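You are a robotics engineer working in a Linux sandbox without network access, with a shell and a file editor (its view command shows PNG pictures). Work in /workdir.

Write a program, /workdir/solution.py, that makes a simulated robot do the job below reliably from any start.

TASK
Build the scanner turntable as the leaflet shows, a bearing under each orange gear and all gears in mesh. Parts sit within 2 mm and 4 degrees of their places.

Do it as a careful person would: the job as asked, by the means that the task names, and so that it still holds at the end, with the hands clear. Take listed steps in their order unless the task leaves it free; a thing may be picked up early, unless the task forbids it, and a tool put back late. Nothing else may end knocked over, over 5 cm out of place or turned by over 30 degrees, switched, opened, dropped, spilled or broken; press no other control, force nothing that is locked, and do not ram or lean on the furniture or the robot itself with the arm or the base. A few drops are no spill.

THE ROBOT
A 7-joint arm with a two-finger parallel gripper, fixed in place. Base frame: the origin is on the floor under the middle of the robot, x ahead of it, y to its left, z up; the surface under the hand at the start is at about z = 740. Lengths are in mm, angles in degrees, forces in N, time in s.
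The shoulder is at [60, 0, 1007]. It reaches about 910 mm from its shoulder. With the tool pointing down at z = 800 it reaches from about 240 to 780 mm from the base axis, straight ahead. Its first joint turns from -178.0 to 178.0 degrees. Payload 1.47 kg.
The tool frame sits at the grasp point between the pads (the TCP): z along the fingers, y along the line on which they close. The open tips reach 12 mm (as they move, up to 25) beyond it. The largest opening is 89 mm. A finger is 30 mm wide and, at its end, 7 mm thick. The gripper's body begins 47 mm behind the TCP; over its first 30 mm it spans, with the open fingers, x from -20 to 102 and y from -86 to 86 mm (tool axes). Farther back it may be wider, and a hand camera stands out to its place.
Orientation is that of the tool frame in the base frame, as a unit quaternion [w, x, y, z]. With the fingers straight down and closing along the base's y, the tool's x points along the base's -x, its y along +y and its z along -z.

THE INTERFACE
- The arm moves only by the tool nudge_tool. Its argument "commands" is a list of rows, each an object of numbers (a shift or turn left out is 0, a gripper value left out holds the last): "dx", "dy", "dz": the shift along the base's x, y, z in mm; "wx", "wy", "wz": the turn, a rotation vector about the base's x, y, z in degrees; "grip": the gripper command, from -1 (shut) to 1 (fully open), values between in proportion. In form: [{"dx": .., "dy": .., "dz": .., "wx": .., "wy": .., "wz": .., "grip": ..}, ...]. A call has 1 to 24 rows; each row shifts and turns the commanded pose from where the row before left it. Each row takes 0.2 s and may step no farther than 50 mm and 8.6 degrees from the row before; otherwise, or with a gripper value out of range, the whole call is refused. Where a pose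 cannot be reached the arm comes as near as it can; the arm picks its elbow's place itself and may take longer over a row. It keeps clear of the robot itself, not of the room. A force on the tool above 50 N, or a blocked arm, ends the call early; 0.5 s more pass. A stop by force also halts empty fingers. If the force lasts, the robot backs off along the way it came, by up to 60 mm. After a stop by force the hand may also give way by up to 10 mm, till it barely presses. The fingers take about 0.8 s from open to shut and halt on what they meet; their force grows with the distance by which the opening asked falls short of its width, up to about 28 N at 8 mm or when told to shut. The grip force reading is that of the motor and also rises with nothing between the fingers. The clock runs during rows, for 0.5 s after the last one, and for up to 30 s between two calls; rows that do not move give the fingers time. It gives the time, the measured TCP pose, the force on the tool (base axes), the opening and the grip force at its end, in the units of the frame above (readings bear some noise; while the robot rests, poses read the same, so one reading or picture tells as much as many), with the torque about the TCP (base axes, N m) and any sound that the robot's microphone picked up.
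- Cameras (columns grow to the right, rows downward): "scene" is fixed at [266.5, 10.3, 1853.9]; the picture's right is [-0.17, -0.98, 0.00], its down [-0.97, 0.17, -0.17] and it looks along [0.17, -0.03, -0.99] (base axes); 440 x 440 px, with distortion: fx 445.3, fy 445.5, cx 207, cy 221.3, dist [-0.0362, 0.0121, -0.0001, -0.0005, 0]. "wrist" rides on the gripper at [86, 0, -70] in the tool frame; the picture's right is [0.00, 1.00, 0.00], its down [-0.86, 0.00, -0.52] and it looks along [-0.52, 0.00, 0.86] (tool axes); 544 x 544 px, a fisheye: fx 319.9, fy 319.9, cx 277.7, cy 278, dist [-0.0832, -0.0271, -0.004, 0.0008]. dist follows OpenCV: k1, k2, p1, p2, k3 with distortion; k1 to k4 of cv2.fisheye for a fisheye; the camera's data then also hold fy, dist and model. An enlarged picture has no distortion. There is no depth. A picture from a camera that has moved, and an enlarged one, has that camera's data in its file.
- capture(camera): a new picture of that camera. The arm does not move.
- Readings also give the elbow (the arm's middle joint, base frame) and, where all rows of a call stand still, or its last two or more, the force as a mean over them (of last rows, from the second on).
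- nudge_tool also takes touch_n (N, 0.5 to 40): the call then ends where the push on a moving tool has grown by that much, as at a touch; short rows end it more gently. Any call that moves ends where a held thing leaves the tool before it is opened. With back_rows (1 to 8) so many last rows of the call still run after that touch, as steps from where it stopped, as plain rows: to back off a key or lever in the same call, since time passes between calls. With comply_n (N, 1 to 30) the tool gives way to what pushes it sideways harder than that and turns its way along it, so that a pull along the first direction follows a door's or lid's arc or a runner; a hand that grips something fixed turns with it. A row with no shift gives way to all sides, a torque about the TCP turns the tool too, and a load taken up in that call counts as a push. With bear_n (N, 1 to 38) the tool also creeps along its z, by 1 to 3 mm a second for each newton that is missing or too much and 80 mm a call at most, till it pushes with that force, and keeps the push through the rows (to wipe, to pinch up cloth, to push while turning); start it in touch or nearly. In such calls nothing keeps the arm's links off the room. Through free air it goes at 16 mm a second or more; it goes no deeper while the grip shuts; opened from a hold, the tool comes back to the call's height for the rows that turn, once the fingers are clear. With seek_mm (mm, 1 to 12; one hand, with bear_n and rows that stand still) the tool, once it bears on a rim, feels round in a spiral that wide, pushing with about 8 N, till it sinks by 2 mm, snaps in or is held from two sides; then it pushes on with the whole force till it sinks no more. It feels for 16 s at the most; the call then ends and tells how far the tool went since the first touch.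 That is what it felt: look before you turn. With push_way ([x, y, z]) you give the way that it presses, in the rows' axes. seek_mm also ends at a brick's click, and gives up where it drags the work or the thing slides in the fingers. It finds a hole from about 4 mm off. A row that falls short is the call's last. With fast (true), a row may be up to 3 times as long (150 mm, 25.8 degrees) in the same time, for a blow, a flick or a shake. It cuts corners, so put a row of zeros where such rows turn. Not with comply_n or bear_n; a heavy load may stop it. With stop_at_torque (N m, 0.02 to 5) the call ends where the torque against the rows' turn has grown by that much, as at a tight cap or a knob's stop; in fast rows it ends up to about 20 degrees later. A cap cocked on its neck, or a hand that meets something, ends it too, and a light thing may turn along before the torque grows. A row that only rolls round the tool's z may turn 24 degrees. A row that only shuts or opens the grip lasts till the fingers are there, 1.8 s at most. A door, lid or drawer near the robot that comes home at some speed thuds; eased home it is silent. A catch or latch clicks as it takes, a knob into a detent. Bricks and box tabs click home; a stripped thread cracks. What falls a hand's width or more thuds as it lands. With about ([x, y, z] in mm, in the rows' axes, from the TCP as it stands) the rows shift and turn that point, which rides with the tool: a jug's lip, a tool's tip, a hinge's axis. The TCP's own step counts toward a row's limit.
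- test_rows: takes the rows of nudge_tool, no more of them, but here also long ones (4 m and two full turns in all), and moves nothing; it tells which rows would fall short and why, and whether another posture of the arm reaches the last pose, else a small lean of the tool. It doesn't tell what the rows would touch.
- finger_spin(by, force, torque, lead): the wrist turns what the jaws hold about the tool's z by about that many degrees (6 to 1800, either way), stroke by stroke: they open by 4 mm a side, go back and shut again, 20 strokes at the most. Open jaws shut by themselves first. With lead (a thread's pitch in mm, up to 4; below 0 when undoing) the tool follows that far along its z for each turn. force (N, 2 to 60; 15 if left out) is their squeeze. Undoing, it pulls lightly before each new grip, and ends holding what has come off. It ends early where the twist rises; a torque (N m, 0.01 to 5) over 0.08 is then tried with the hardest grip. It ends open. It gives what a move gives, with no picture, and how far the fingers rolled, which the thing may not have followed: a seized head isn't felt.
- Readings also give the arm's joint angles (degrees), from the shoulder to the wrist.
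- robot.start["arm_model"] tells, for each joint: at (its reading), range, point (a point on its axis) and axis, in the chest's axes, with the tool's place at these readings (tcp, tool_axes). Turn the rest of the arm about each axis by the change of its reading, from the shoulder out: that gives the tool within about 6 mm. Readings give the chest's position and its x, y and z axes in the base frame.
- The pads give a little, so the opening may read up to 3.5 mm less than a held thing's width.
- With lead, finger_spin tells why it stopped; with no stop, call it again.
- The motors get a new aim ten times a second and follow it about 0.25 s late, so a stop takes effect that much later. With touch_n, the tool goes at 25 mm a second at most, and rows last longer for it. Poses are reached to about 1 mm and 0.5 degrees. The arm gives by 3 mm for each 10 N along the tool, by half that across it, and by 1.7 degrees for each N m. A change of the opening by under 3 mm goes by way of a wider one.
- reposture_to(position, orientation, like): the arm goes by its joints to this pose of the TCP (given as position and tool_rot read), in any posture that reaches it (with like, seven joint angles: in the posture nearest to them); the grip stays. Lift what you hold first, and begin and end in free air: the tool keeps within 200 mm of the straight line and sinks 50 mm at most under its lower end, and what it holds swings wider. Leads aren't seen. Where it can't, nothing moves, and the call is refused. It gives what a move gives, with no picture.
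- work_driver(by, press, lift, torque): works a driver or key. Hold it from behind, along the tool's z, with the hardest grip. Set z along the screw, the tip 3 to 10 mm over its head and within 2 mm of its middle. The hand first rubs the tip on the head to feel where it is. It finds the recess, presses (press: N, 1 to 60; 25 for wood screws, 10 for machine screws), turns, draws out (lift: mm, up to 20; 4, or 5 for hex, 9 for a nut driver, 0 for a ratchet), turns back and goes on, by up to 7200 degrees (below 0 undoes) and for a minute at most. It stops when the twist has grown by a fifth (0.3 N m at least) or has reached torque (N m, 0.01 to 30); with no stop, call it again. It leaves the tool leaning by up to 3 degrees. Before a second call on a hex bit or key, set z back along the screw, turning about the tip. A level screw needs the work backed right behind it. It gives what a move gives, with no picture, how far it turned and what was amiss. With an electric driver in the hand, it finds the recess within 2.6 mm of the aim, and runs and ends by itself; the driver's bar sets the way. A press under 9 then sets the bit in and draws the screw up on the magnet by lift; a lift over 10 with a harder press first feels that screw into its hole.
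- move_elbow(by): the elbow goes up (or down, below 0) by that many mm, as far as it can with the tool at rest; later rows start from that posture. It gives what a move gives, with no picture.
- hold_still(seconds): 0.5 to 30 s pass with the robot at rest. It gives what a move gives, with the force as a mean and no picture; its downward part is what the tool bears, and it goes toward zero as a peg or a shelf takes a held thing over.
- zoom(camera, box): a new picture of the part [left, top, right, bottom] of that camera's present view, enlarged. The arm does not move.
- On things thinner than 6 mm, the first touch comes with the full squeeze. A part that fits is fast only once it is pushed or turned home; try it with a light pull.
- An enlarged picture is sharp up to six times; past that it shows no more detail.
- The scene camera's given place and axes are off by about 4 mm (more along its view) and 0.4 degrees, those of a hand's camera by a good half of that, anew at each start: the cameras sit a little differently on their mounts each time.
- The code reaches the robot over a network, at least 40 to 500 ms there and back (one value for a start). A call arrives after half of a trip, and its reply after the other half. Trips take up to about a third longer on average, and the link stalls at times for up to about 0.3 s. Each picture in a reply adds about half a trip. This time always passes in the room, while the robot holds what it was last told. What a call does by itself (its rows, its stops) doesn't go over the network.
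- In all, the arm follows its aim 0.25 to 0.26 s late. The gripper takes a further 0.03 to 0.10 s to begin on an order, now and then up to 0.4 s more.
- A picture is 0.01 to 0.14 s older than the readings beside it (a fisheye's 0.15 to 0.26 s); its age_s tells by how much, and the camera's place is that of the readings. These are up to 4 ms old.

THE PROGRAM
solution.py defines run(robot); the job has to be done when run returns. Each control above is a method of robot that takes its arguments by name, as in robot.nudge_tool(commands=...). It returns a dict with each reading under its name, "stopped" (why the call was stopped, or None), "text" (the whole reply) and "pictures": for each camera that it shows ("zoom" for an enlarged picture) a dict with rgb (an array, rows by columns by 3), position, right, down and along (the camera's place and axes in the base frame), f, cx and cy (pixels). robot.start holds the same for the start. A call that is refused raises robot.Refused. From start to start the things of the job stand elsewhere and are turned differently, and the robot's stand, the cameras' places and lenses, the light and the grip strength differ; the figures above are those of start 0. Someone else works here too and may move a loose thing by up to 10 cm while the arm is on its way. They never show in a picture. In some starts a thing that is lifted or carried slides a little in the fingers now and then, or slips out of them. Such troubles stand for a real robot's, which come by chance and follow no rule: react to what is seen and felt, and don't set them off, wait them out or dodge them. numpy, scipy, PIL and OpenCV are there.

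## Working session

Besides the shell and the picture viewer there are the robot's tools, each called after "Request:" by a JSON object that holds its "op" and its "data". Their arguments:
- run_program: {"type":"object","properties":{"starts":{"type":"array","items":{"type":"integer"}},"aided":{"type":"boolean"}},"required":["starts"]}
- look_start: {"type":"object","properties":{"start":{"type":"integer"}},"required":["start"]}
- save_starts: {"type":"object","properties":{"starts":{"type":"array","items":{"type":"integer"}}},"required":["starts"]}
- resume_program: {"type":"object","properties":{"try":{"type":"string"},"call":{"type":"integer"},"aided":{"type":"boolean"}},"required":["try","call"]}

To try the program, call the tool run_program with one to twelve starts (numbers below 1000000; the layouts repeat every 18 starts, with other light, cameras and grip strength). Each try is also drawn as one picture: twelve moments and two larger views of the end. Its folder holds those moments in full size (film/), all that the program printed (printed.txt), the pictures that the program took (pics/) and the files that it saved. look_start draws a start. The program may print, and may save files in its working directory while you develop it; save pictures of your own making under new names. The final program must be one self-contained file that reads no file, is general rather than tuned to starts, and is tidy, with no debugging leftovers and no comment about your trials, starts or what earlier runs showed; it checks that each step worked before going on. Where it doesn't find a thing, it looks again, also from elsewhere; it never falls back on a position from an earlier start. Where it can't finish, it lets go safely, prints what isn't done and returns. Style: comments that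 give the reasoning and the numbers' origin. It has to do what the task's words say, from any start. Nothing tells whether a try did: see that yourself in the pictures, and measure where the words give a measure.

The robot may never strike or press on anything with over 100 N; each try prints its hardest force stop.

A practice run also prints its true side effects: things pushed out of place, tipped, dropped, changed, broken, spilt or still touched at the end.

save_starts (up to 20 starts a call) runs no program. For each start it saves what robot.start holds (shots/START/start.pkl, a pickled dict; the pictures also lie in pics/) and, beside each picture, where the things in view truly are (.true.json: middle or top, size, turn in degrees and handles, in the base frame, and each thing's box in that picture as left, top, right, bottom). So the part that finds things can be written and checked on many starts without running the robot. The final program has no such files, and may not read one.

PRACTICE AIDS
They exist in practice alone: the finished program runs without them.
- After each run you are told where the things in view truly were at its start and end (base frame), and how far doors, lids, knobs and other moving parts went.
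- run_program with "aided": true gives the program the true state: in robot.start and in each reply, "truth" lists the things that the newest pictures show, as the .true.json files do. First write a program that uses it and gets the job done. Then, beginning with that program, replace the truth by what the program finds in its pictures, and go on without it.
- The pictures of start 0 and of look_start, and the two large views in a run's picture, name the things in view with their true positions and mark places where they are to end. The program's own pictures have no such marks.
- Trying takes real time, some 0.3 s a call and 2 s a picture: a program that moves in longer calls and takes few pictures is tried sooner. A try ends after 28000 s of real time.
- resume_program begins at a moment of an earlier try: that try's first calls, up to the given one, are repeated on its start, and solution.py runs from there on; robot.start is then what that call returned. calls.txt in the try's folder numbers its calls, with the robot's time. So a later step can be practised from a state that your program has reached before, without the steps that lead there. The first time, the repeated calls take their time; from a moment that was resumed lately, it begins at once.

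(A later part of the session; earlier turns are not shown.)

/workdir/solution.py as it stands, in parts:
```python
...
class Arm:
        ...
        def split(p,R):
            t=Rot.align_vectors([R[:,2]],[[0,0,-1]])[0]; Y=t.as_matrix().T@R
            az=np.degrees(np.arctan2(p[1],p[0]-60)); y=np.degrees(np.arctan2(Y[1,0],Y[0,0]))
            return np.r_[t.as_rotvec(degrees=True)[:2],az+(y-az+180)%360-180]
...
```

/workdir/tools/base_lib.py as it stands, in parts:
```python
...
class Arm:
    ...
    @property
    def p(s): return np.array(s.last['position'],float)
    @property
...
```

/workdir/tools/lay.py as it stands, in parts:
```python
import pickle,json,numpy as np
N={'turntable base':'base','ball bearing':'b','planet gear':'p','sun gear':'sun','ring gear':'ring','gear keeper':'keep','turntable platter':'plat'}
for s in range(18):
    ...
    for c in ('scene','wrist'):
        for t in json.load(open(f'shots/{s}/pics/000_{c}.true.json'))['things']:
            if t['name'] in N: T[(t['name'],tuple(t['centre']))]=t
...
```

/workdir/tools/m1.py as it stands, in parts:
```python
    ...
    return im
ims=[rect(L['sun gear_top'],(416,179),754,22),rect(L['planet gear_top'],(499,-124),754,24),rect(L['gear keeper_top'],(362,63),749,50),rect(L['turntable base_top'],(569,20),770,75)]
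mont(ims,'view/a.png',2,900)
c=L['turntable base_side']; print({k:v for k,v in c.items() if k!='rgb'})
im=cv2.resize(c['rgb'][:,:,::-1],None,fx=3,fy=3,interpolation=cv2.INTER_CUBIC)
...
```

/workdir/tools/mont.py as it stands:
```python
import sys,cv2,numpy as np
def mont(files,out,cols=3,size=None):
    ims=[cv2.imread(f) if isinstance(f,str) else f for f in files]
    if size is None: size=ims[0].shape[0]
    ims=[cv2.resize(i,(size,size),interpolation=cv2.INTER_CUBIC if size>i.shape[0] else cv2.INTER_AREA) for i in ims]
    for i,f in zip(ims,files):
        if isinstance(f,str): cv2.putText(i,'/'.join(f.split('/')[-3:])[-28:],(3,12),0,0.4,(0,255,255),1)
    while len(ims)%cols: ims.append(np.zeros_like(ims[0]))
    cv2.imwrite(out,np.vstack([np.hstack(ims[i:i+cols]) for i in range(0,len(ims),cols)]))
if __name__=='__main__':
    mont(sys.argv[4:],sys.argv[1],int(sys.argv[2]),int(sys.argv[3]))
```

View /workdir/view/a.png

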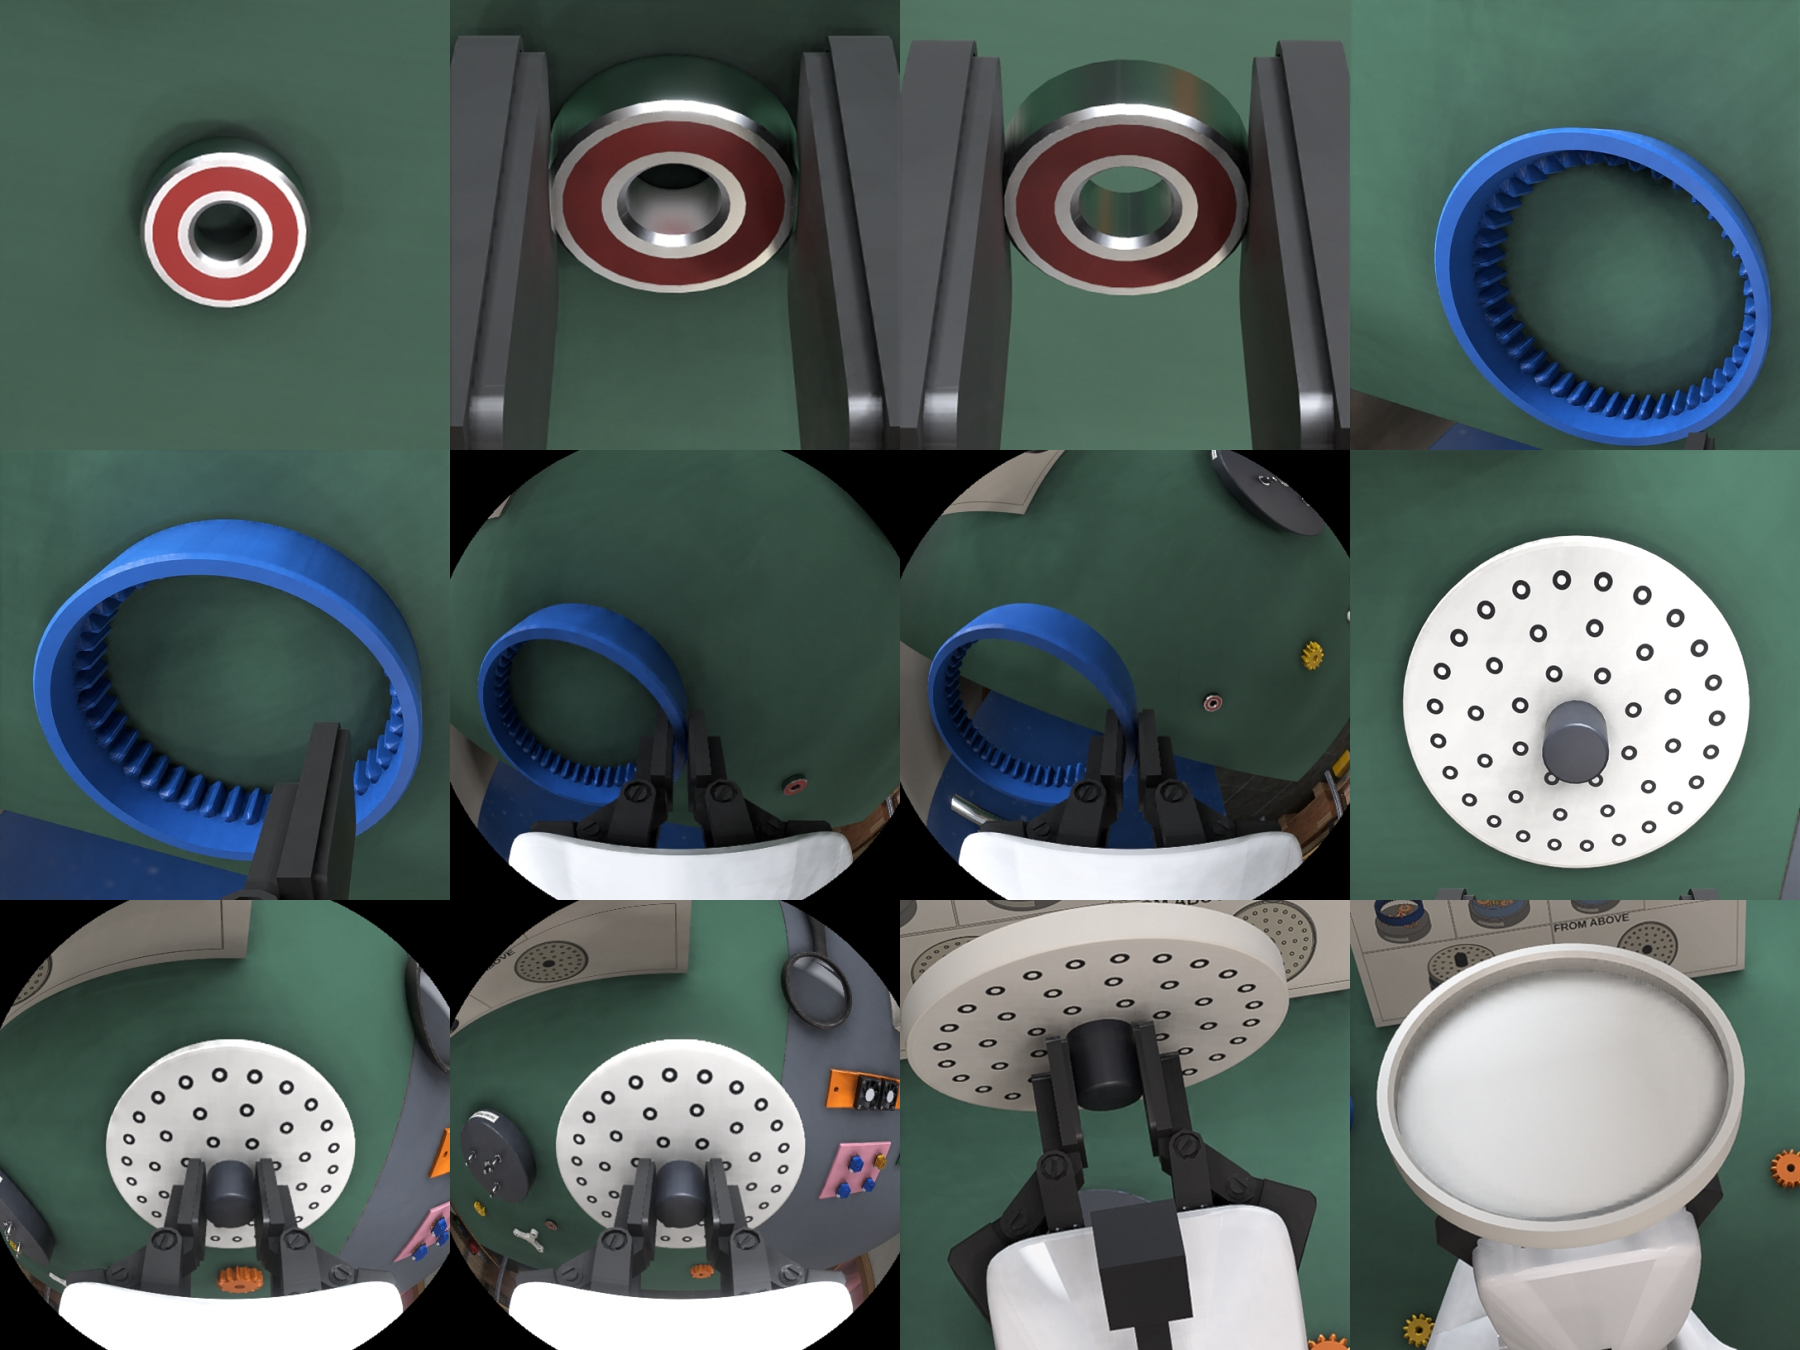

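```bash
cd /workdir; mkdir -p src; cat > src/a_head.py <<'E'
"""Builds the scanner turntable in the leaflet's order: three bearings, sun, three
planets, ring, keeper, platter.

Every part has a small solid model whose outline is fitted to the wrist camera's
pictures. The held part and its seat are measured from the same pose of the arm just
before they are joined, so the camera's mounting error and a slide in the fingers both
drop out. Parts are lowered by touch and looked at again after the hand has let go.
Lengths are in mm, angles in degrees, forces in N; a pose is a 4 x 4 matrix.
"""
import cv2
import numpy as np
from scipy.optimize import least_squares
from scipy.spatial.transform import Rotation

E
cat > src/b_geom.py <<'E'

# ------------------------------------------------------------------------- geometry

def pose(xyz=(0, 0, 0), yaw=0.0, rotvec=None):
    """A pose from a place and either a turn about z or a rotation vector."""
    T = np.eye(4)
    turn = (0, 0, yaw) if rotvec is None else rotvec
    T[:3, :3] = Rotation.from_rotvec(turn, degrees=True).as_matrix()
    T[:3, 3] = xyz
    return T


def inv(T):
    return np.linalg.inv(T)


def apply(T, points):
    return np.asarray(points, float) @ T[:3, :3].T + T[:3, 3]


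def shifted(T, by):
    """The pose moved along the base frame's axes."""
    return pose(by) @ T


def at_height(T, z):
    return shifted(T, (0, 0, z - T[2, 3]))


def rotvec_of(T):
    return Rotation.from_matrix(T[:3, :3]).as_rotvec(degrees=True)


def bearing_of(v):
    return float(np.degrees(np.arctan2(v[1], v[0])))


def yaw_of(T):
    return bearing_of(T[:2, 0])


def tilt_of(T):
    """How far the pose's z axis is from the vertical, up or down."""
    return float(np.degrees(np.arccos(min(1.0, abs(T[2, 2])))))


def wrap(angle, period=360.0):
    return (angle + period / 2) % period - period / 2


def polar(radius, angle, z=0.0):
    a = np.radians(angle)
    return np.array([radius * np.cos(a), radius * np.sin(a), z])


def apart(A, B):
    """The level distance between two poses."""
    return float(np.linalg.norm(A[:2, 3] - B[:2, 3]))

E
cat > src/d_vision.py <<'E'

# --------------------------------------------------------------------------- vision

class View:
    """One picture with its camera; mount corrects the camera's given pose."""

    def __init__(self, picture, mount=None):
        self.lens = picture
        self.given = pose(picture["position"])
        axes = np.array([picture["right"], picture["down"], picture["along"]]).T
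        self.given[:3, :3] = Rotation.from_matrix(axes).as_matrix()
        self.pose = self.given if mount is None else self.given @ mount
        self.size = picture["rgb"].shape[0]
        rgb = cv2.GaussianBlur(np.asarray(picture["rgb"], np.float32), (0, 0), 0.8)
        # In logarithms a change of light or colour cast is a mere offset. The added
        # 20 grey levels keep the grain of dark places from counting as colour.
        self.logs = np.log(rgb + 20)

    def project(self, points):
        """Base frame points to pixels; what lies behind the lens goes far outside."""
        x, y, z = apply(inv(self.pose), np.atleast_2d(points)).T
        model, k = self.lens.get("model"), self.lens.get("dist")
        r = np.hypot(x, y) + 1e-9
        off_axis = np.arctan2(r, z)
        if model == "fisheye":
            scale = off_axis * np.polyval([*k[::-1], 1], off_axis ** 2) / r
        else:
            scale = 1 / np.maximum(z, 1e-3)
            if model == "radial":       # its tangential terms are under a tenth of a pixel
                scale = scale * np.polyval([k[4], k[1], k[0], 1], (r * scale) ** 2)
        f = self.lens["f"]
        uv = np.c_[f * x * scale + self.lens["cx"],
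                   self.lens.get("fy", f) * y * scale + self.lens["cy"]]
        uv[off_axis > np.radians(LENS_RIM)] = -1e4
        return uv

    def inside(self, uv, margin=0):
        return np.all((uv >= margin) & (uv <= self.size - 1 - margin), axis=-1)

    def sample(self, uv):
        """The colour logarithms at a two-dimensional array of pixels."""
        return cv2.remap(self.logs, uv.astype(np.float32), None, cv2.INTER_LINEAR,
                         borderMode=cv2.BORDER_REPLICATE)

    def pixel_mm(self, point):
        """How many mm a pixel spans at that point."""
        ends = self.project([point, point + self.pose[:3, 0]])
        return 1 / max(np.linalg.norm(ends[1] - ends[0]), 1e-3)

    def flat(self, plane, half, step):
        """The picture laid onto the xy plane of a pose: colours, and where they are valid."""
        ticks = np.arange(-round(half / step), round(half / step) + 1) * step
        x, y = np.meshgrid(ticks, ticks)
        uv = self.project(apply(plane, np.c_[x.ravel(), y.ravel(), np.zeros(x.size)]))
        uv = uv.reshape(*x.shape, 2)
        return self.sample(uv), self.inside(uv)


def paint(size, polygons):
    """A mask of the convex hulls of some sets of pixels."""
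    mask = np.zeros((size, size), np.uint8)
    for uv in polygons:
        if uv.min() > -5e3:
            cv2.fillConvexPoly(mask, cv2.convexHull(np.int32(np.round(uv * 16))), 1, shift=4)
    return mask


def each_solid(solids, mapping):
    """Maps the corners of all solids in one go and splits them up again."""
    return np.split(mapping(np.vstack(solids)), np.cumsum([len(s) for s in solids])[:-1])


def outline(view, shape, T, hidden):
    """Points on the shape's visible outline (in its own frame), their outward normals
    in the picture, and the length of outline that each stands for."""
    corners = each_solid(shape.solids, lambda p: view.project(apply(T, p)))
    sides = []
    for solid, uv in zip(shape.solids, corners):
        if uv.min() > -5e3:
            a = cv2.convexHull(np.float32(uv), returnPoints=False).ravel()
            b = np.roll(a, -1)
            sides.append(np.c_[solid[a], solid[b], uv[b] - uv[a]])
    if not sides:
        return np.zeros((0, 3)), np.zeros((0, 2)), np.zeros(0)
    sides = np.vstack(sides)
    length = np.hypot(sides[:, 6], sides[:, 7]) + 1e-9
    count = np.ceil(length / 4).astype(int)         # a point to every four pixels
    along = np.concatenate([(np.arange(n) + 0.5) / n for n in count])[:, None]
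    sides, length, count = (np.repeat(v, count, axis=0) for v in (sides, length, count))
    points = sides[:, :3] * (1 - along) + sides[:, 3:6] * along
    normals = np.c_[sides[:, 7], -sides[:, 6]] / length[:, None]
    beside = view.project(apply(T, points)) + 2 * normals
    keep = view.inside(beside, 4)
    col, row = np.round(beside[keep]).astype(int).T
    keep[keep] = (paint(view.size, corners) | hidden)[row, col] == 0
    return points[keep], normals[keep], (length / count)[keep]


def edge_offsets(view, tone, uv, normals, reach):
    """Along each normal, how many pixels out the tone falls most steeply, and by how much."""
    steps = np.arange(-np.ceil(reach) - 2, np.ceil(reach) + 3)
    values = tone(view.sample(uv[:, None] + steps[None, :, None] * normals[:, None]))
    fall, steps = values[:, :-2] - values[:, 2:], steps[1:-1]
    best = 1 + np.argmax((fall * np.exp(-0.5 * (steps / reach) ** 2))[:, 1:-1], axis=1)
    before, peak, after = (fall[np.arange(len(uv)), best + k] for k in (-1, 0, 1))
    between = 0.5 * (after - before) / np.maximum(2 * peak - before - after, 1e-6)
    return steps[best] + np.clip(between, -1, 1), np.maximum(peak, 0)


def fit(view, shapes, start, slack, hiders=(), reaches=(2.5, 1.5, 1.0, 0.6, 0.6)):
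    """Fits the outlines of some shapes that move as one to a picture.

    slack is how far the pose may stray from start: three shifts and three turns in its
    own axes. hiders are solids in front of it, in the base frame. Gives the pose and the
    share of the outline that then lies on an edge of the right colour."""
    slack = np.array([*slack] + [0.7] * len(shapes))    # blur widens an outline, by ~0.7 px
    hidden = np.zeros((view.size, view.size), np.uint8)
    if len(hiders):
        hidden = cv2.dilate(paint(view.size, each_solid(hiders, view.project)), np.ones((5, 5)))
    pixel = view.pixel_mm(start[:3, 3])
    x, share = np.zeros(len(slack)), 0.0

    def moved(x):
        return start @ pose(x[:3], rotvec=x[3:6])

    for reach in reaches:
        reach = max(reach / pixel, 2.5)
        rows, misses, weights, shares = [], [], [], []
        for i, shape in enumerate(shapes):
            points, normals, length = outline(view, shape, moved(x), hidden)
            if len(points) < 12:
                return start, 0.0
            uv = view.project(apply(moved(x), points))
            miss, fall = edge_offsets(view, shape.tone, uv + x[6 + i] * normals, normals, reach)
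            slope = np.zeros((len(uv), len(x)))
            for k in range(6):
                nudged = view.project(apply(moved(x + 0.01 * np.eye(len(x))[k]), points))
                slope[:, k] = np.sum((nudged - uv) * normals, axis=1) / 0.01
            slope[:, 6 + i] = 1
            clear = np.clip(fall / max(0.5 * np.percentile(fall, 70), FAINT_EDGE), 0, 1) ** 2
            rows.append(slope)
            misses.append(miss)
            weights.append(clear * length / 4)
            shares.append(np.average(clear * (abs(miss) < max(1.2, 0.3 / pixel)), weights=length))
        slope, miss, weight = np.vstack(rows), np.concatenate(misses), np.concatenate(weights)
        step = np.zeros(len(x))
        for _ in range(4):              # reweighted, so that stray edges lose their say
            w = weight / (1 + ((miss - slope @ step) / (0.3 * reach)) ** 2) ** 2
            step = np.linalg.solve((slope.T * w) @ slope + np.diag(slack ** -2.0),
                                   (slope.T * w) @ miss - x / slack ** 2)
        x, share = x + step, min(shares)
    return moved(x), share


def stencil(shape, T, plane, eye, step):
    """The shape at T as an eye sees it against a plane, centred on the plane's origin."""
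    eye = apply(inv(plane), eye)

    def cast(points):
        p = apply(inv(plane) @ T, points)
        return (eye + (p - eye) * (eye[2] / (eye[2] - p[:, 2:])))[:, :2] / step

    shadows = each_solid(shape.solids, cast)
    half = int(max(abs(s).max() for s in shadows) + 3 / step) + 1   # with 3 mm of surround
    size = 2 * half + 1
    fine = paint(3 * size, [(s + half) * 3 + 1 for s in shadows])
    return cv2.resize(np.float32(fine), (size, size), interpolation=cv2.INTER_AREA)


def likeness(tones, template):
    """Normalised correlation at each shift; a faint pattern scores low however well it fits."""
    template = template - template.mean()
    rows, cols = template.shape
    tones = np.float32(tones - tones.mean())
    mean, square = (cv2.blur(t, (cols, rows))[rows // 2:-(rows // 2), cols // 2:-(cols // 2)]
                    for t in (tones, tones ** 2))
    spread = np.sqrt(np.maximum(square - mean ** 2, 0) + (FAINT_EDGE * template.std()) ** 2)
    return cv2.matchTemplate(tones, template, cv2.TM_CCORR) / (
        spread * template.std() * template.size)


def match(view, shape, guesses, reach):
    """Slides each guessed pose up to reach in its own plane; gives the likeliest result."""
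    step = max(shape.grain, view.pixel_mm(guesses[0][:3, 3]))
    found = []
    for T in guesses:
        plane = T @ pose((0, 0, shape.face))
        template = stencil(shape, T, plane, view.pose[:3, 3], step)
        spare = int(reach / step) + 1
        colours, _ = view.flat(plane, (len(template) // 2 + spare) * step, step)
        _, score, _, (col, row) = cv2.minMaxLoc(likeness(shape.tone(colours), template))
        found.append((T @ pose(((col - spare) * step, (row - spare) * step, 0)), score))
    return max(found, key=lambda f: f[1])

E
cat > tools/shapes0.py <<'E'
exec(open('src/a_head.py').read()); exec(open('src/b_geom.py').read()); exec(open('src/d_vision.py').read())
import pickle,json,sys
sys.path.insert(0,'tools')
from mont import mont
LENS_RIM=62; FAINT_EDGE=0.06
class Shape:
    def __init__(s,solids,tone,face,grain=0.4): s.solids,s.tone,s.face,s.grain=solids,tone,face,grain
def lathe(profile,n=48,at=(0,0,0)):
    return np.array([polar(r,360*k/n,z) for r,z in profile for k in range(n)])+at
def hoop(profile,n):
    return [np.array([polar(r,360*(k+j)/n,z) for r,z in profile for j in (0,1)]) for k in range(n)]
def around(solid,n): return [apply(pose(yaw=360*k/n),solid) for k in range(n)]
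def tooth(flank,ridge,h,bev):
    return np.array([(r,s*w,z) for pts,zs in ((flank,(bev,h-bev)),(ridge,(0,h))) for r,w in pts for s in (-1,1) for z in zs])
warm=lambda L:np.clip(L[...,0]-L[...,2],-0.1,0.6)
red=lambda L:np.clip(L[...,0]-L[...,1],0,1)
blue=lambda L:np.clip(L[...,2]-L[...,1],-.1,.4)
grey=lambda L:np.clip((L[...,0]+L[...,2])/2-L[...,1],-1,.1)
pale=lambda L:1.5*L[...,0]-L[...,1]
bright=lambda L:L[...,1]
dark=lambda L:-L[...,1]
def load(path):
    d=json.load(open(path[:-4]+'.json')); d['rgb']=cv2.imread(path)[:,:,::-1].copy(); return d
def draw(v,shapes,T,hid=(),k=2):
    im=cv2.resize(v.lens['rgb'][:,:,::-1],None,fx=k,fy=k,interpolation=cv2.INTER_CUBIC)
    h=paint(v.size,each_solid(hid,v.project)) if len(hid) else np.zeros((v.size,v.size),np.uint8)
    for s in shapes:
        P,n,l=outline(v,s,T,h)
        if len(P):
            for u in (v.project(apply(T,P))+.5)*k-.5: cv2.circle(im,(int(round(u[0])),int(round(u[1]))),1,(255,0,255),-1)
    return im
E
cat > tools/m3.py <<'E'
exec(open('tools/shapes0.py').read())
L3=pickle.load(open('runs/003_start0/looks.pkl','rb'));L4=pickle.load(open('runs/004_start0/looks.pkl','rb'));L8=pickle.load(open('runs/008_start0/looks.pkl','rb'));L9=pickle.load(open('runs/009_start0/looks.pkl','rb'))
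np.set_printoptions(precision=2,suppress=True,linewidth=150)
marks=Shape([lathe([(3.15,12)],16,polar(r,360*k/n)) for r,n in((23.4,8),(39,12),(54.6,24)) for k in range(n)],dark,12,.7)
import time
S=[]
for p,q,cam,z in L4['views']:
    v=View(z); t=time.time()
    T,sc=match(v,marks,[pose((658,-235,740),y) for y in range(0,90,3)],8); t1=time.time()
    T,sh=fit(v,[marks],T,(5,5,5,3,3,5)); print(T[:3,3],rotvec_of(T),round(sc,2),round(sh,2),round(t1-t,2),round(time.time()-t1,2)); S.append((v.given,inv(v.given)@T))
def res(x):
    M=pose(x[:3],rotvec=x[3:6]); W=pose((x[6],x[7],740+x[9]),x[8]); o=[]
    for G,C in S:
        E=inv(W)@G@M@C; o.append(np.r_[E[:3,3],rotvec_of(E)*2])
    return np.r_[np.ravel(o),x[9]*.3]
s=least_squares(res,[0,0,0,0,0,0,658,-235,20,0]); print(s.x); print(s.fun[:-1].reshape(-1,6))
E
python3 tools/m3.py
```

```text
[ 657.86 -234.54  740.4 ] [-0.02  0.02 19.92] 0.37 1.0 0.13 0.02
[ 657.87 -234.34  740.44] [-0.02 -0.02 19.9 ] 0.36 0.98 0.12 0.02
[ 657.94 -234.33  740.26] [-0.02 -0.02 19.9 ] 0.33 0.95 0.12 0.02
[ 658.77 -233.03  740.39] [-0.01 -0.14 19.91] 0.36 1.0 0.12 0.02
[ 658.91 -232.95  740.57] [ 0.   -0.13 19.9 ] 0.34 0.97 0.12 0.02
[ 660.36 -233.28  740.72] [-0.1  -0.19 19.91] 0.36 1.0 0.12 0.02
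[ 660.31 -233.47  741.08] [-0.08 -0.18 19.91] 0.28 0.96 0.12 0.02
[ 657.78 -234.08  740.63] [-0.01 -0.02 19.91] 0.37 1.0 0.12 0.02
[ 659.56 -235.89  740.81] [-0.13 -0.02 19.92] 0.35 1.0 0.12 0.02
[ 659.36 -235.62  740.99] [-0.15 -0.01 19.9 ] 0.32 0.95 0.12 0.02
[ 657.84 -234.31  740.9 ] [-0.01 -0.01 19.88] 0.33 0.97 0.12 0.02
[ 657.79 -234.88  740.3 ] [-0.    0.04 19.92] 0.37 1.0 0.12 0.02
[  -0.47   -1.08   -0.55    0.06    0.09   -0.08  659.25 -234.26   20.02    0.42]
[[ 0.05 -0.02 -0.13 -0.13 -0.04  0.02]
 [ 0.07  0.09 -0.15 -0.14 -0.11 -0.01]
 [ 0.06 -0.03 -0.38 -0.15 -0.12 -0.02]
 [-0.05 -0.12 -0.17 -0.16 -0.18  0.01]
 [ 0.01 -0.02 -0.05 -0.14 -0.17 -0.02]
 [ 0.01  0.07  0.16 -0.2  -0.21  0.01]
 [-0.07  0.05  0.44 -0.18 -0.19  0.01]
 [ 0.03  0.15  0.07 -0.15 -0.11  0.01]
 [ 0.02 -0.22  0.24 -0.18 -0.1   0.02]
 [ 0.01  0.01  0.35 -0.22 -0.07 -0.01]
 [-0.02  0.35 -0.1  -0.05 -0.14 -0.04]
 [-0.12 -0.31 -0.24 -0.09 -0.    0.02]]
```

```bash
cd /workdir; cat > tools/m4.py <<'E'
exec(open('tools/shapes0.py').read())
from scipy.spatial import cKDTree
L3=pickle.load(open('runs/003_start0/looks.pkl','rb'));L4=pickle.load(open('runs/004_start0/looks.pkl','rb'));L8=pickle.load(open('runs/008_start0/looks.pkl','rb'));L9=pickle.load(open('runs/009_start0/looks.pkl','rb'))
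np.set_printoptions(precision=2,suppress=True,linewidth=150)
M=pose((-.47,-1.08,-.55),rotvec=(.06,.09,-.08))
P7=lambda n:load('runs/007_start0/pics/%03d_zoom.png'%n)
ims=[]
def learn(name,make,p0,pics,guess,yaws=(0,),sl=(5,5,.7,.2,.2,5)):
    p=np.array(p0,float); V=[View(c,M) for c in pics]; sh=make(p)
    Ts=[match(v,sh,[guess@pose(yaw=y) for y in yaws],5)[0] for v in V]; T0=list(Ts)
    for it,reach in enumerate((1.5,1,.7,.5,.5)):
        sh=make(p); E=[]
        if it==0: Ts=[fit(v,[sh],T,sl)[0] for v,T in zip(V,Ts)]
        for v,T in zip(V,Ts):
            P,n,l=outline(v,sh,T,0); uv=v.project(apply(T,P)); px=v.pixel_mm(T[:3,3])
            m,f=edge_offsets(v,sh.tone,uv,n,max(2.5,reach/px)); ok=f>.4*np.percentile(f,70); E.append(((uv+m[:,None]*n)[ok],px))
        def res(x):
            s=make(x[:len(p)]); o=[(x[:len(p)]-p0)*.1]
            for i,(v,T,(e,px)) in enumerate(zip(V,Ts,E)):
                d=x[len(p)+4*i:][:4]; T=T@pose(d[:3],d[3]); P,n,l=outline(v,s,T,0); uv=v.project(apply(T,P)); j=cKDTree(uv).query(e)[1]
                o.append(np.sum((e-uv[j])*n[j],1)*px); o.append([(T[2,3]-740.4)*1.0,d[3]*.01])
                o.append((T[:2,3]-np.mean([t[:2,3] for t in Ts],0))*.3)
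            return np.concatenate(o)
        x=np.r_[p,np.zeros(4*len(V))]
        for k in range(2):
            r=res(x); J=np.array([(res(x+.03*e)-r)/.03 for e in np.eye(len(x))]).T; w=1/(1+(r/(.3*reach))**2); w[abs(J).max(1)>3]=0
            x=x-np.linalg.solve((J.T*w)@J+.02*np.eye(len(x)),(J.T*w)@r)
        p=x[:len(p)]; Ts=[T@pose(x[len(p)+4*i:][:3],x[len(p)+4*i+3]) for i,T in enumerate(Ts)]
    print(name,p); sh=make(p)
    for v,T in zip(V,Ts):
        F,s=fit(v,[sh],T,(5,5,5,5,5,5)); print('   ',T[:3,3],round(yaw_of(T),1),'free',F[:3,3]-T[:3,3],rotvec_of(inv(T)@F),round(s,2))
    ims.append(draw(V[1],[sh],Ts[1])); ims.append(draw(V[-1],[sh],Ts[-1]))
def gear(n):
    def mk(p):
        r0,r1,w0,w1,w2,w3,bev,rr=p
        return Shape([lathe([(r0,0),(r0,14)])]+around(tooth([(r0-.3,w0),(r0+.4*(r1-r0),w1),(r0+.7*(r1-r0),w2),(r1,w3)],[(r0-.3,.35),(rr,.3)],14,bev),n),warm,14)
    return mk
w=sys.argv[1]
if 'g' in w:
    learn('sun',gear(12),[12,17.2,1.3,1.6,1.3,.5,2,16],[L3['sun gear_top'],L3['sun gear_side'],P7(27),P7(34)],pose((416,179,740),13))
    learn('planet',gear(15),[15.75,21,1.3,1.6,1.3,.5,2,20],[L3['planet gear_top'],L3['planet gear_side'],P7(49),P7(56)],pose((499,-124,740),174))
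    learn('bearing',lambda p:Shape(hoop([(p[0],7),(p[1],7)],36),red,7),[6,9.5],[L3['ball bearing_top'],L3['ball bearing_side'],L9['bearing_far'][1],L9['bearing_shut'][1]],pose((425,-25,740)))
if 'r' in w:
    def ring(p):
        ri,c,r1,w0,w1,w2,bev,rr,top,bot=p
        return Shape(hoop([(ri,0),(61,0),(61,30-c),(61-c,30),(ri,30)],84)+around(tooth([(ri+.3,w0),((ri+r1)/2,w1),(r1,w2)],[(ri+.3,.5),(rr,.3)],top-bot,bev)+(0,0,bot),42),blue,15,.7)
    learn('ring',ring,[55.7,1.5,50.3,2.2,1.5,.6,2,51.5,17,0],[L3['ring gear_top'],L3['ring gear_side'],L9['ring_far'][1],L9['ring1'][1],L9['ring0'][1]],pose((676,279,740),176),np.arange(-4,4.5,1))
    def keep(p):
        hub,boss,arm,h,hh=p
        return Shape([lathe([(hub,0),(hub,hh)])]+around(lathe([(boss,0),(boss,9)],32,(0,33.75,0)),3)+around(np.array([(x,y,z) for x in(-arm,arm) for y in(0,30) for z in(0,h)]),3),pale,9,.7)
    learn('keeper',keep,[11.5,8,6,8,9],[L3['gear keeper_top'],L3['gear keeper_side'],P7(81)],pose((362,55,740),-13))
    learn('base',lambda p:Shape([lathe([(p[0],0),(p[0],p[1]-p[2]),(p[0]-p[2],p[1])],96)],grey,34,1),[70,34,1.5],[L3['turntable base_top']]+[b[3] for b in L8['base'][:5]],pose((569,20,740),88))
mont(ims,'view/a.png',3,640)
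E
python3 tools/m4.py g; cp view/a.png view/b.png;  python3 tools/m4.py r
```

```text
sun [12.18 17.34  2.08  2.17  1.62  0.63  1.88 15.67]
    [417.23 179.15 740.35] 13.1 free [ 0.06 -0.    0.19] [-0.19 -0.69 -0.01] 1.0
    [417.48 179.25 740.56] 13.0 free [ 0.58  0.01 -0.49] [ 0.04 -0.19  0.06] 0.97
    [417.29 179.03 740.51] 13.1 free [-0.13 -0.02 -0.37] [-0.32 -0.16  0.08] 1.0
    [417.16 179.98 740.43] 12.9 free [-0.13  0.02 -0.2 ] [-0.03 -0.46 -0.06] 0.77
planet [15.9  21.09  2.31  2.22  1.63  0.69  1.9  19.44]
    [ 499.87 -123.17  740.53] 174.5 free [0.06 0.02 0.14] [-0.2   0.65  0.  ] 1.0
    [ 500.27 -123.14  740.13] 174.4 free [-0.14  0.01  0.17] [-0.13  0.29  0.06] 0.88
    [ 500.05 -122.82  740.45] 174.5 free [ 0.08 -0.01  0.1 ] [0.08 0.33 0.03] 1.0
    [ 500.1  -122.79  740.39] 174.4 free [-0.44  0.01 -0.49] [-0.02  0.3  -0.02] 0.85
bearing [6.16 9.33]
    [426.53 -24.3  740.75] 0.5 free [ 0.05 -0.   -0.21] [-0.03 -0.22  0.33] 1.0
    [426.44 -24.29 740.42] -0.9 free [-0.5   0.    0.41] [-0.02  0.09 -0.46] 1.0
    [426.18 -24.61 740.36] 0.0 free [ 0.07 -0.    0.12] [-0.04 -0.13  0.01] 1.0
    [426.4  -24.3  740.32] 0.5 free [ 0.11 -0.    0.09] [-0.03 -0.16  0.16] 1.0
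ring [54.96  1.33 50.18  4.05  2.54  1.01  2.08 51.86 16.82  0.22]
    [677.4  279.45 741.48] 176.4 free [ 0.02  0.02 -0.1 ] [-0.06  0.29 -0.02] 0.95
    [676.82 280.02 741.46] 176.3 free [ 0.15 -0.01 -0.13] [0.01 0.12 0.01] 0.92
    [677.19 279.44 740.83] 176.4 free [ 0.06 -0.05  0.09] [ 0.18  0.29 -0.02] 0.98
    [676.9  279.44 740.89] 176.3 free [ 0.03  0.11 -0.12] [-0.12  0.11 -0.04] 0.88
    [677.1  279.77 740.74] 176.4 free [ 0.06  0.03 -0.22] [-0.12  0.35 -0.06] 0.95
keeper [12.04  8.04  6.02  8.6   8.42]
    [361.66  54.99 740.8 ] -13.0 free [-0.01 -0.02  0.06] [-0.3   0.07 -0.01] 0.99
    [361.8   54.85 740.49] -13.1 free [-0.39  0.02  0.36] [-0.02  0.01 -0.02] 0.96
    [361.65  54.2  740.46] -13.1 free [-0.07 -0.   -0.14] [-0.12 -0.04  0.03] 0.99
base [71.05 32.24  2.53]
    [570.67  20.19 739.  ] 87.9 free [ 0.24 -0.34 -0.12] [-1.21  1.72 -0.23] 1.0
    [569.77  20.25 740.26] 88.4 free [-0.05 -0.   -0.02] [ 1.06 -0.59  0.02] 1.0
    [568.29  20.54 740.37] 88.0 free [-0.07 -0.   -0.18] [0.   0.01 0.13] 1.0
    [567.69  20.39 740.72] 87.4 free [ 0. -0. -0.] [ 0.08 -0.01  0.07] 0.96
    [569.67  21.49 740.57] 87.7 free [ 0.02 -0.12  0.33] [-0.01  0.06  0.05] 0.9
    [570.08  18.93 740.99] 87.7 free [-0.    0.05  0.13] [-0.02 -0.02 -0.35] 0.78
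```

View /workdir/view/a.png

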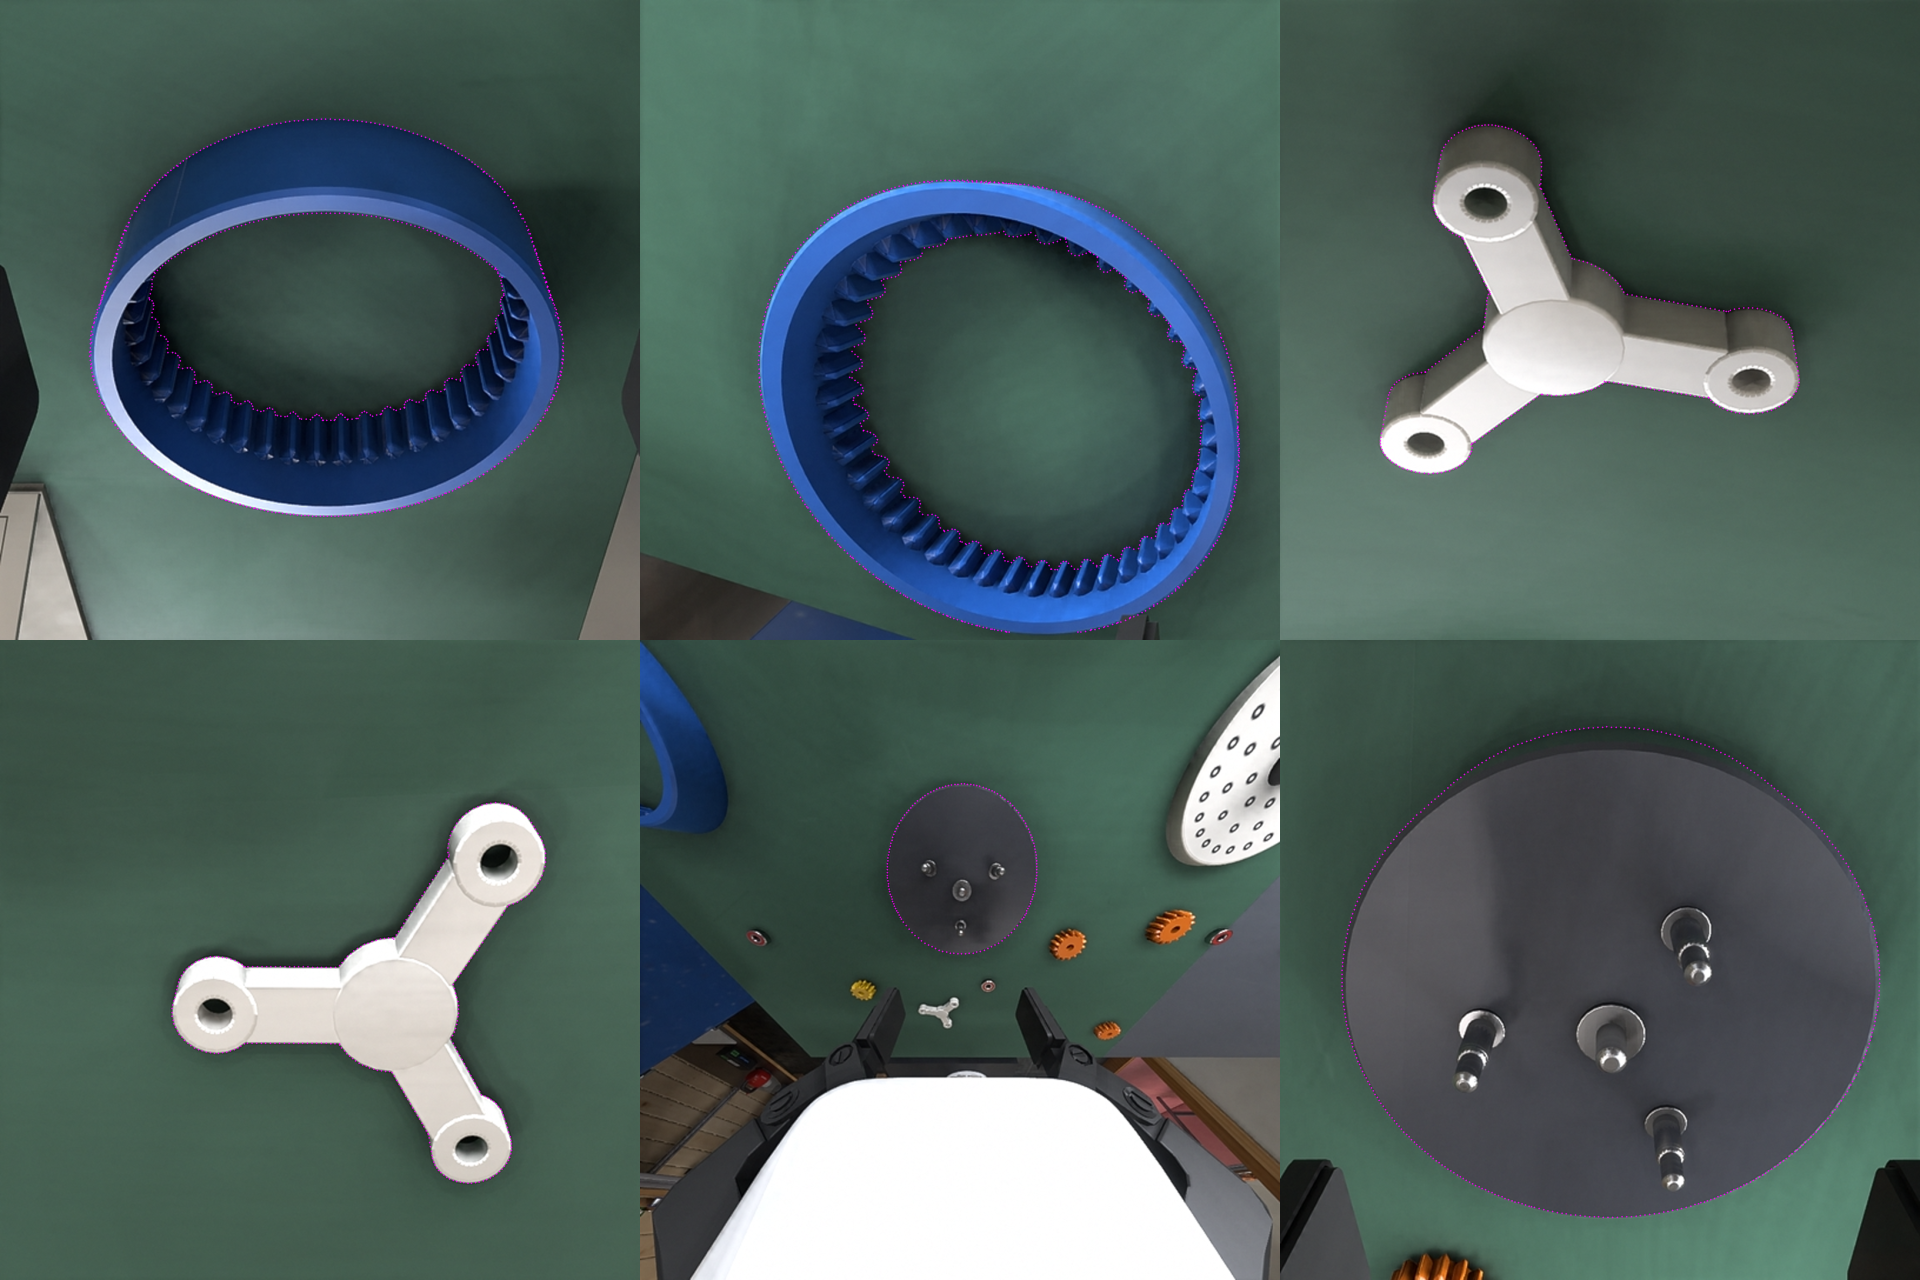

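```bash
cd /workdir; grep -A2 "ring down" runs/009_start0/printed.txt | cut -c1-120; grep -A2 "platter down" runs/009_start0/printed.txt | cut -c1-120; cat > tools/m5.py <<'E'
exec(open('tools/shapes0.py').read())
import base_lib as B
L3=pickle.load(open('runs/003_start0/looks.pkl','rb'));L4=pickle.load(open('runs/004_start0/looks.pkl','rb'));L8=pickle.load(open('runs/008_start0/looks.pkl','rb'))
np.set_printoptions(precision=3,suppress=True,linewidth=150)
for last,cam,z1,z2 in L8['base'][:3]:
  for z,P,rad in((z1,[569,20,782],50),):
    a=np.linspace(0,6.283,16); uv=B.project(cam,np.array(P)+rad*np.c_[np.cos(a),np.sin(a),0*a])
    m=(uv.min(0)+uv.max(0))/2; h=max((uv.max(0)-uv.min(0)).max()/2,20); box=[int(m[0]-h),int(m[1]-h),int(m[0]+h),int(m[1]+h)]
    K=np.array([[cam['f'],0,cam['cx']],[0,cam['f'],cam['cy']],[0,0,1]])
    c=cv2.fisheye.undistortPoints(np.array([[[box[i],box[j]] for i in(0,2) for j in(1,3)]],float),K,np.array(cam['dist']))[0]
    print(box,c.ravel(),'win',np.array([-z['cx'],-z['cy'],544-z['cx'],544-z['cy']])/z['f'])
np.set_printoptions(precision=2)
M=pose((-.47,-1.08,-.55),rotvec=(.06,.09,-.08))
pins=[polar(33.75,90+120*k) for k in range(3)]
wash=Shape([lathe([(6,35.5)],24,p) for p in pins]+[lathe([(9,35.5)],32)],bright,35.5,.6)
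tips=Shape([lathe([(1.75,60)],24,p) for p in pins],bright,60,.6)
posts=[lathe([(4,35.5),(4,50),(3,58)],12,p) for p in pins]+[lathe([(4,35.5),(4,49)],12)]
ims=[]
for c in [L3['turntable base_top'],L3['turntable base_side']]+[b[2] for b in L8['base'][:5]]+[b[3] for b in L8['base'][3:5]]:
    v=View(c,M); T,sc=match(v,wash,[pose((569,20,740),y) for y in range(0,120,4)],8)
    T,sh=fit(v,[wash],T,(5,5,3,.1,.1,5),[apply(T,p) for p in posts]); 
    best=max((fit(v,[Shape([lathe([(r,34)],96)],lambda L:L[...,0]+L[...,2]-1.5*L[...,1],34)],T@pose((0,0,dz)),(.02,.02,.02,.01,.01,.01),reaches=(1,))[1],r,dz) for r in np.arange(67.5,70.6,.25) for dz in np.arange(-1.5,1.6,.25))
    print(T[:3,3],round(yaw_of(T),1),round(sc,2),round(sh,2),np.array(best))
    ims.append(draw(v,[wash,tips,Shape([lathe([(69,34)],96)],grey,34),Shape([lathe([(3.9,50)],24,p) for p in pins]+[lathe([(2.65,49)],24)],0,0)],T))
mont(ims[1:5],'view/a.png',2,800)
N=['turntable base','ball bearing','planet gear','sun gear','ring gear','gear keeper','turntable platter']
for s in range(18):
    T={}
    for c in ('scene','wrist'):
        for t in json.load(open(f'shots/{s}/pics/000_{c}.true.json'))['things']: T[(t['name'],tuple(t['centre']))]=t
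    T=list(T.values()); lf=[t for t in T if t['name']=='leaflet']; P=[t for t in T if t['name'] in N]
    gaps=sorted((round(np.hypot(*np.subtract(a['centre'],b['centre'])[:2])-a['size'][0]/2-b['size'][0]/2),a['name'][-12:],b['name'][-12:]) for i,a in enumerate(P) for b in P[:i])[:2]
    print(s,[(l['centre'][:2],l['yaw']) for l in lf],gaps)
E
python3 tools/m5.py; python3 tools/mont.py view/b.png 6 320 shots/{0,1,2,3,4,5,6,7,8,9,10,11,12,13,14,15,16,17}/pics/000_wrist.png
```

```text
bearing down [424.9, -25.1, 766.8] [0.6, 0.7, 0.8] [0.01, 0.01, 0.02] 42.1 0.0  []
shut [424.9, -25.1, 766.8] [-0.8, 0.7, 0.0] [0.0, 0.0, -0.01] 22.1 28.2  []
lift [425.6, -25.0, 885.6] [0.2, -0.4, -0.8] [0.02, 0.01, 0.02] 22.1 28.1  []
--
ring down [623.6, 254.9, 783.4] [0.4, -0.6, 0.2] [0.03, -0.02, 0.01] 26.9 0.0  []
shut [622.6, 255.2, 783.7] [0.6, 1.4, 2.6] [-0.01, 0.05, -0.01] 7.4 28.1  []
lift [622.9, 254.9, 902.4] [0.4, 0.5, -1.1] [0.02, 0.02, 0.0] 7.2 27.9  []
platter down [660.6, -233.9, 782.1] [-0.7, -0.8, 0.2] [0.0, 0.03, 0.0] 41.7 0.0  []
shut [660.6, -234.5, 782.3] [0.2, -0.7, -0.2] [0.07, -0.01, 0.0] 24.1 28.1  []
lift [659.6, -234.4, 901.6] [0.2, 0.1, -1.3] [-0.01, 0.02, -0.02] 24.1 27.6  []
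[178, 39, 383, 244] [-0.468 -1.122 -0.327 -0.111  0.5   -1.135  0.347 -0.112] win [-0.498 -1.135  0.531 -0.106]
[183, 177, 371, 365] [-0.322 -0.344 -0.318  0.292  0.317 -0.343  0.313  0.292] win [-0.322 -0.345  0.317  0.294]
[196, 267, 363, 434] [-0.263 -0.035 -0.296  0.564  0.275 -0.035  0.31   0.566] win [-0.295 -0.037  0.31   0.568]
[570.24  20.19 740.19] 88.2 0.58 1.0 [ 1.   69.    0.75]
[569.69  10.78 741.79] 88.1 0.13 0.11 [ 0.08 67.5  -0.75]
[569.66  20.17 740.64] 88.2 0.36 0.99 [ 0.64 69.75 -1.5 ]
[569.56  20.51 739.95] 88.2 0.33 1.0 [ 1.  70.  -1.5]
[569.07  20.39 739.83] 15.0 0.23 0.4 [ 0.81 70.25 -1.5 ]
[569.76  20.43 739.95] 88.2 0.26 0.9 [ 0.98 70.   -1.5 ]
[569.99  21.04 742.23] 64.0 0.22 0.38 [ 0.89 69.25 -1.5 ]
[569.82  20.36 739.86] 88.2 0.28 0.93 [ 0.9 70.  -1.5]
[569.98  20.8  741.72] 63.6 0.22 0.38 [ 0.84 69.5  -1.5 ]
0 [] [(46, 'able platter', 'planet gear'), (50, 'planet gear', 'ball bearing')]
1 [] [(50, 'able platter', 'ball bearing'), (50, 'ring gear', 'sun gear')]
2 [] [(33, 'gear keeper', 'ring gear'), (41, 'able platter', 'planet gear')]
3 [([869.0, 60.0], -89.0)] [(39, 'ball bearing', 'rntable base'), (40, 'gear keeper', 'ball bearing')]
4 [] [(47, 'planet gear', 'ball bearing'), (52, 'planet gear', 'rntable base')]
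5 [] [(39, 'gear keeper', 'ball bearing'), (43, 'planet gear', 'planet gear')]
6 [] [(38, 'ball bearing', 'rntable base'), (44, 'planet gear', 'ball bearing')]
7 [] [(30, 'planet gear', 'ball bearing'), (45, 'gear keeper', 'planet gear')]
8 [] [(39, 'ball bearing', 'rntable base'), (50, 'planet gear', 'rntable base')]
9 [] [(39, 'gear keeper', 'planet gear'), (42, 'gear keeper', 'rntable base')]
10 [] [(52, 'sun gear', 'ball bearing'), (66, 'planet gear', 'planet gear')]
11 [] [(40, 'ball bearing', 'ball bearing'), (42, 'gear keeper', 'rntable base')]
12 [] [(26, 'planet gear', 'rntable base'), (35, 'ring gear', 'ball bearing')]
13 [] [(26, 'ball bearing', 'rntable base'), (34, 'ball bearing', 'rntable base')]
14 [] [(44, 'able platter', 'planet gear'), (48, 'planet gear', 'rntable base')]
15 [] [(47, 'planet gear', 'planet gear'), (47, 'sun gear', 'ball bearing')]
16 [] [(34, 'sun gear', 'planet gear'), (43, 'planet gear', 'rntable base')]
17 [] [(32, 'ball bearing', 'rntable base'), (32, 'ball bearing', 'rntable base')]
```

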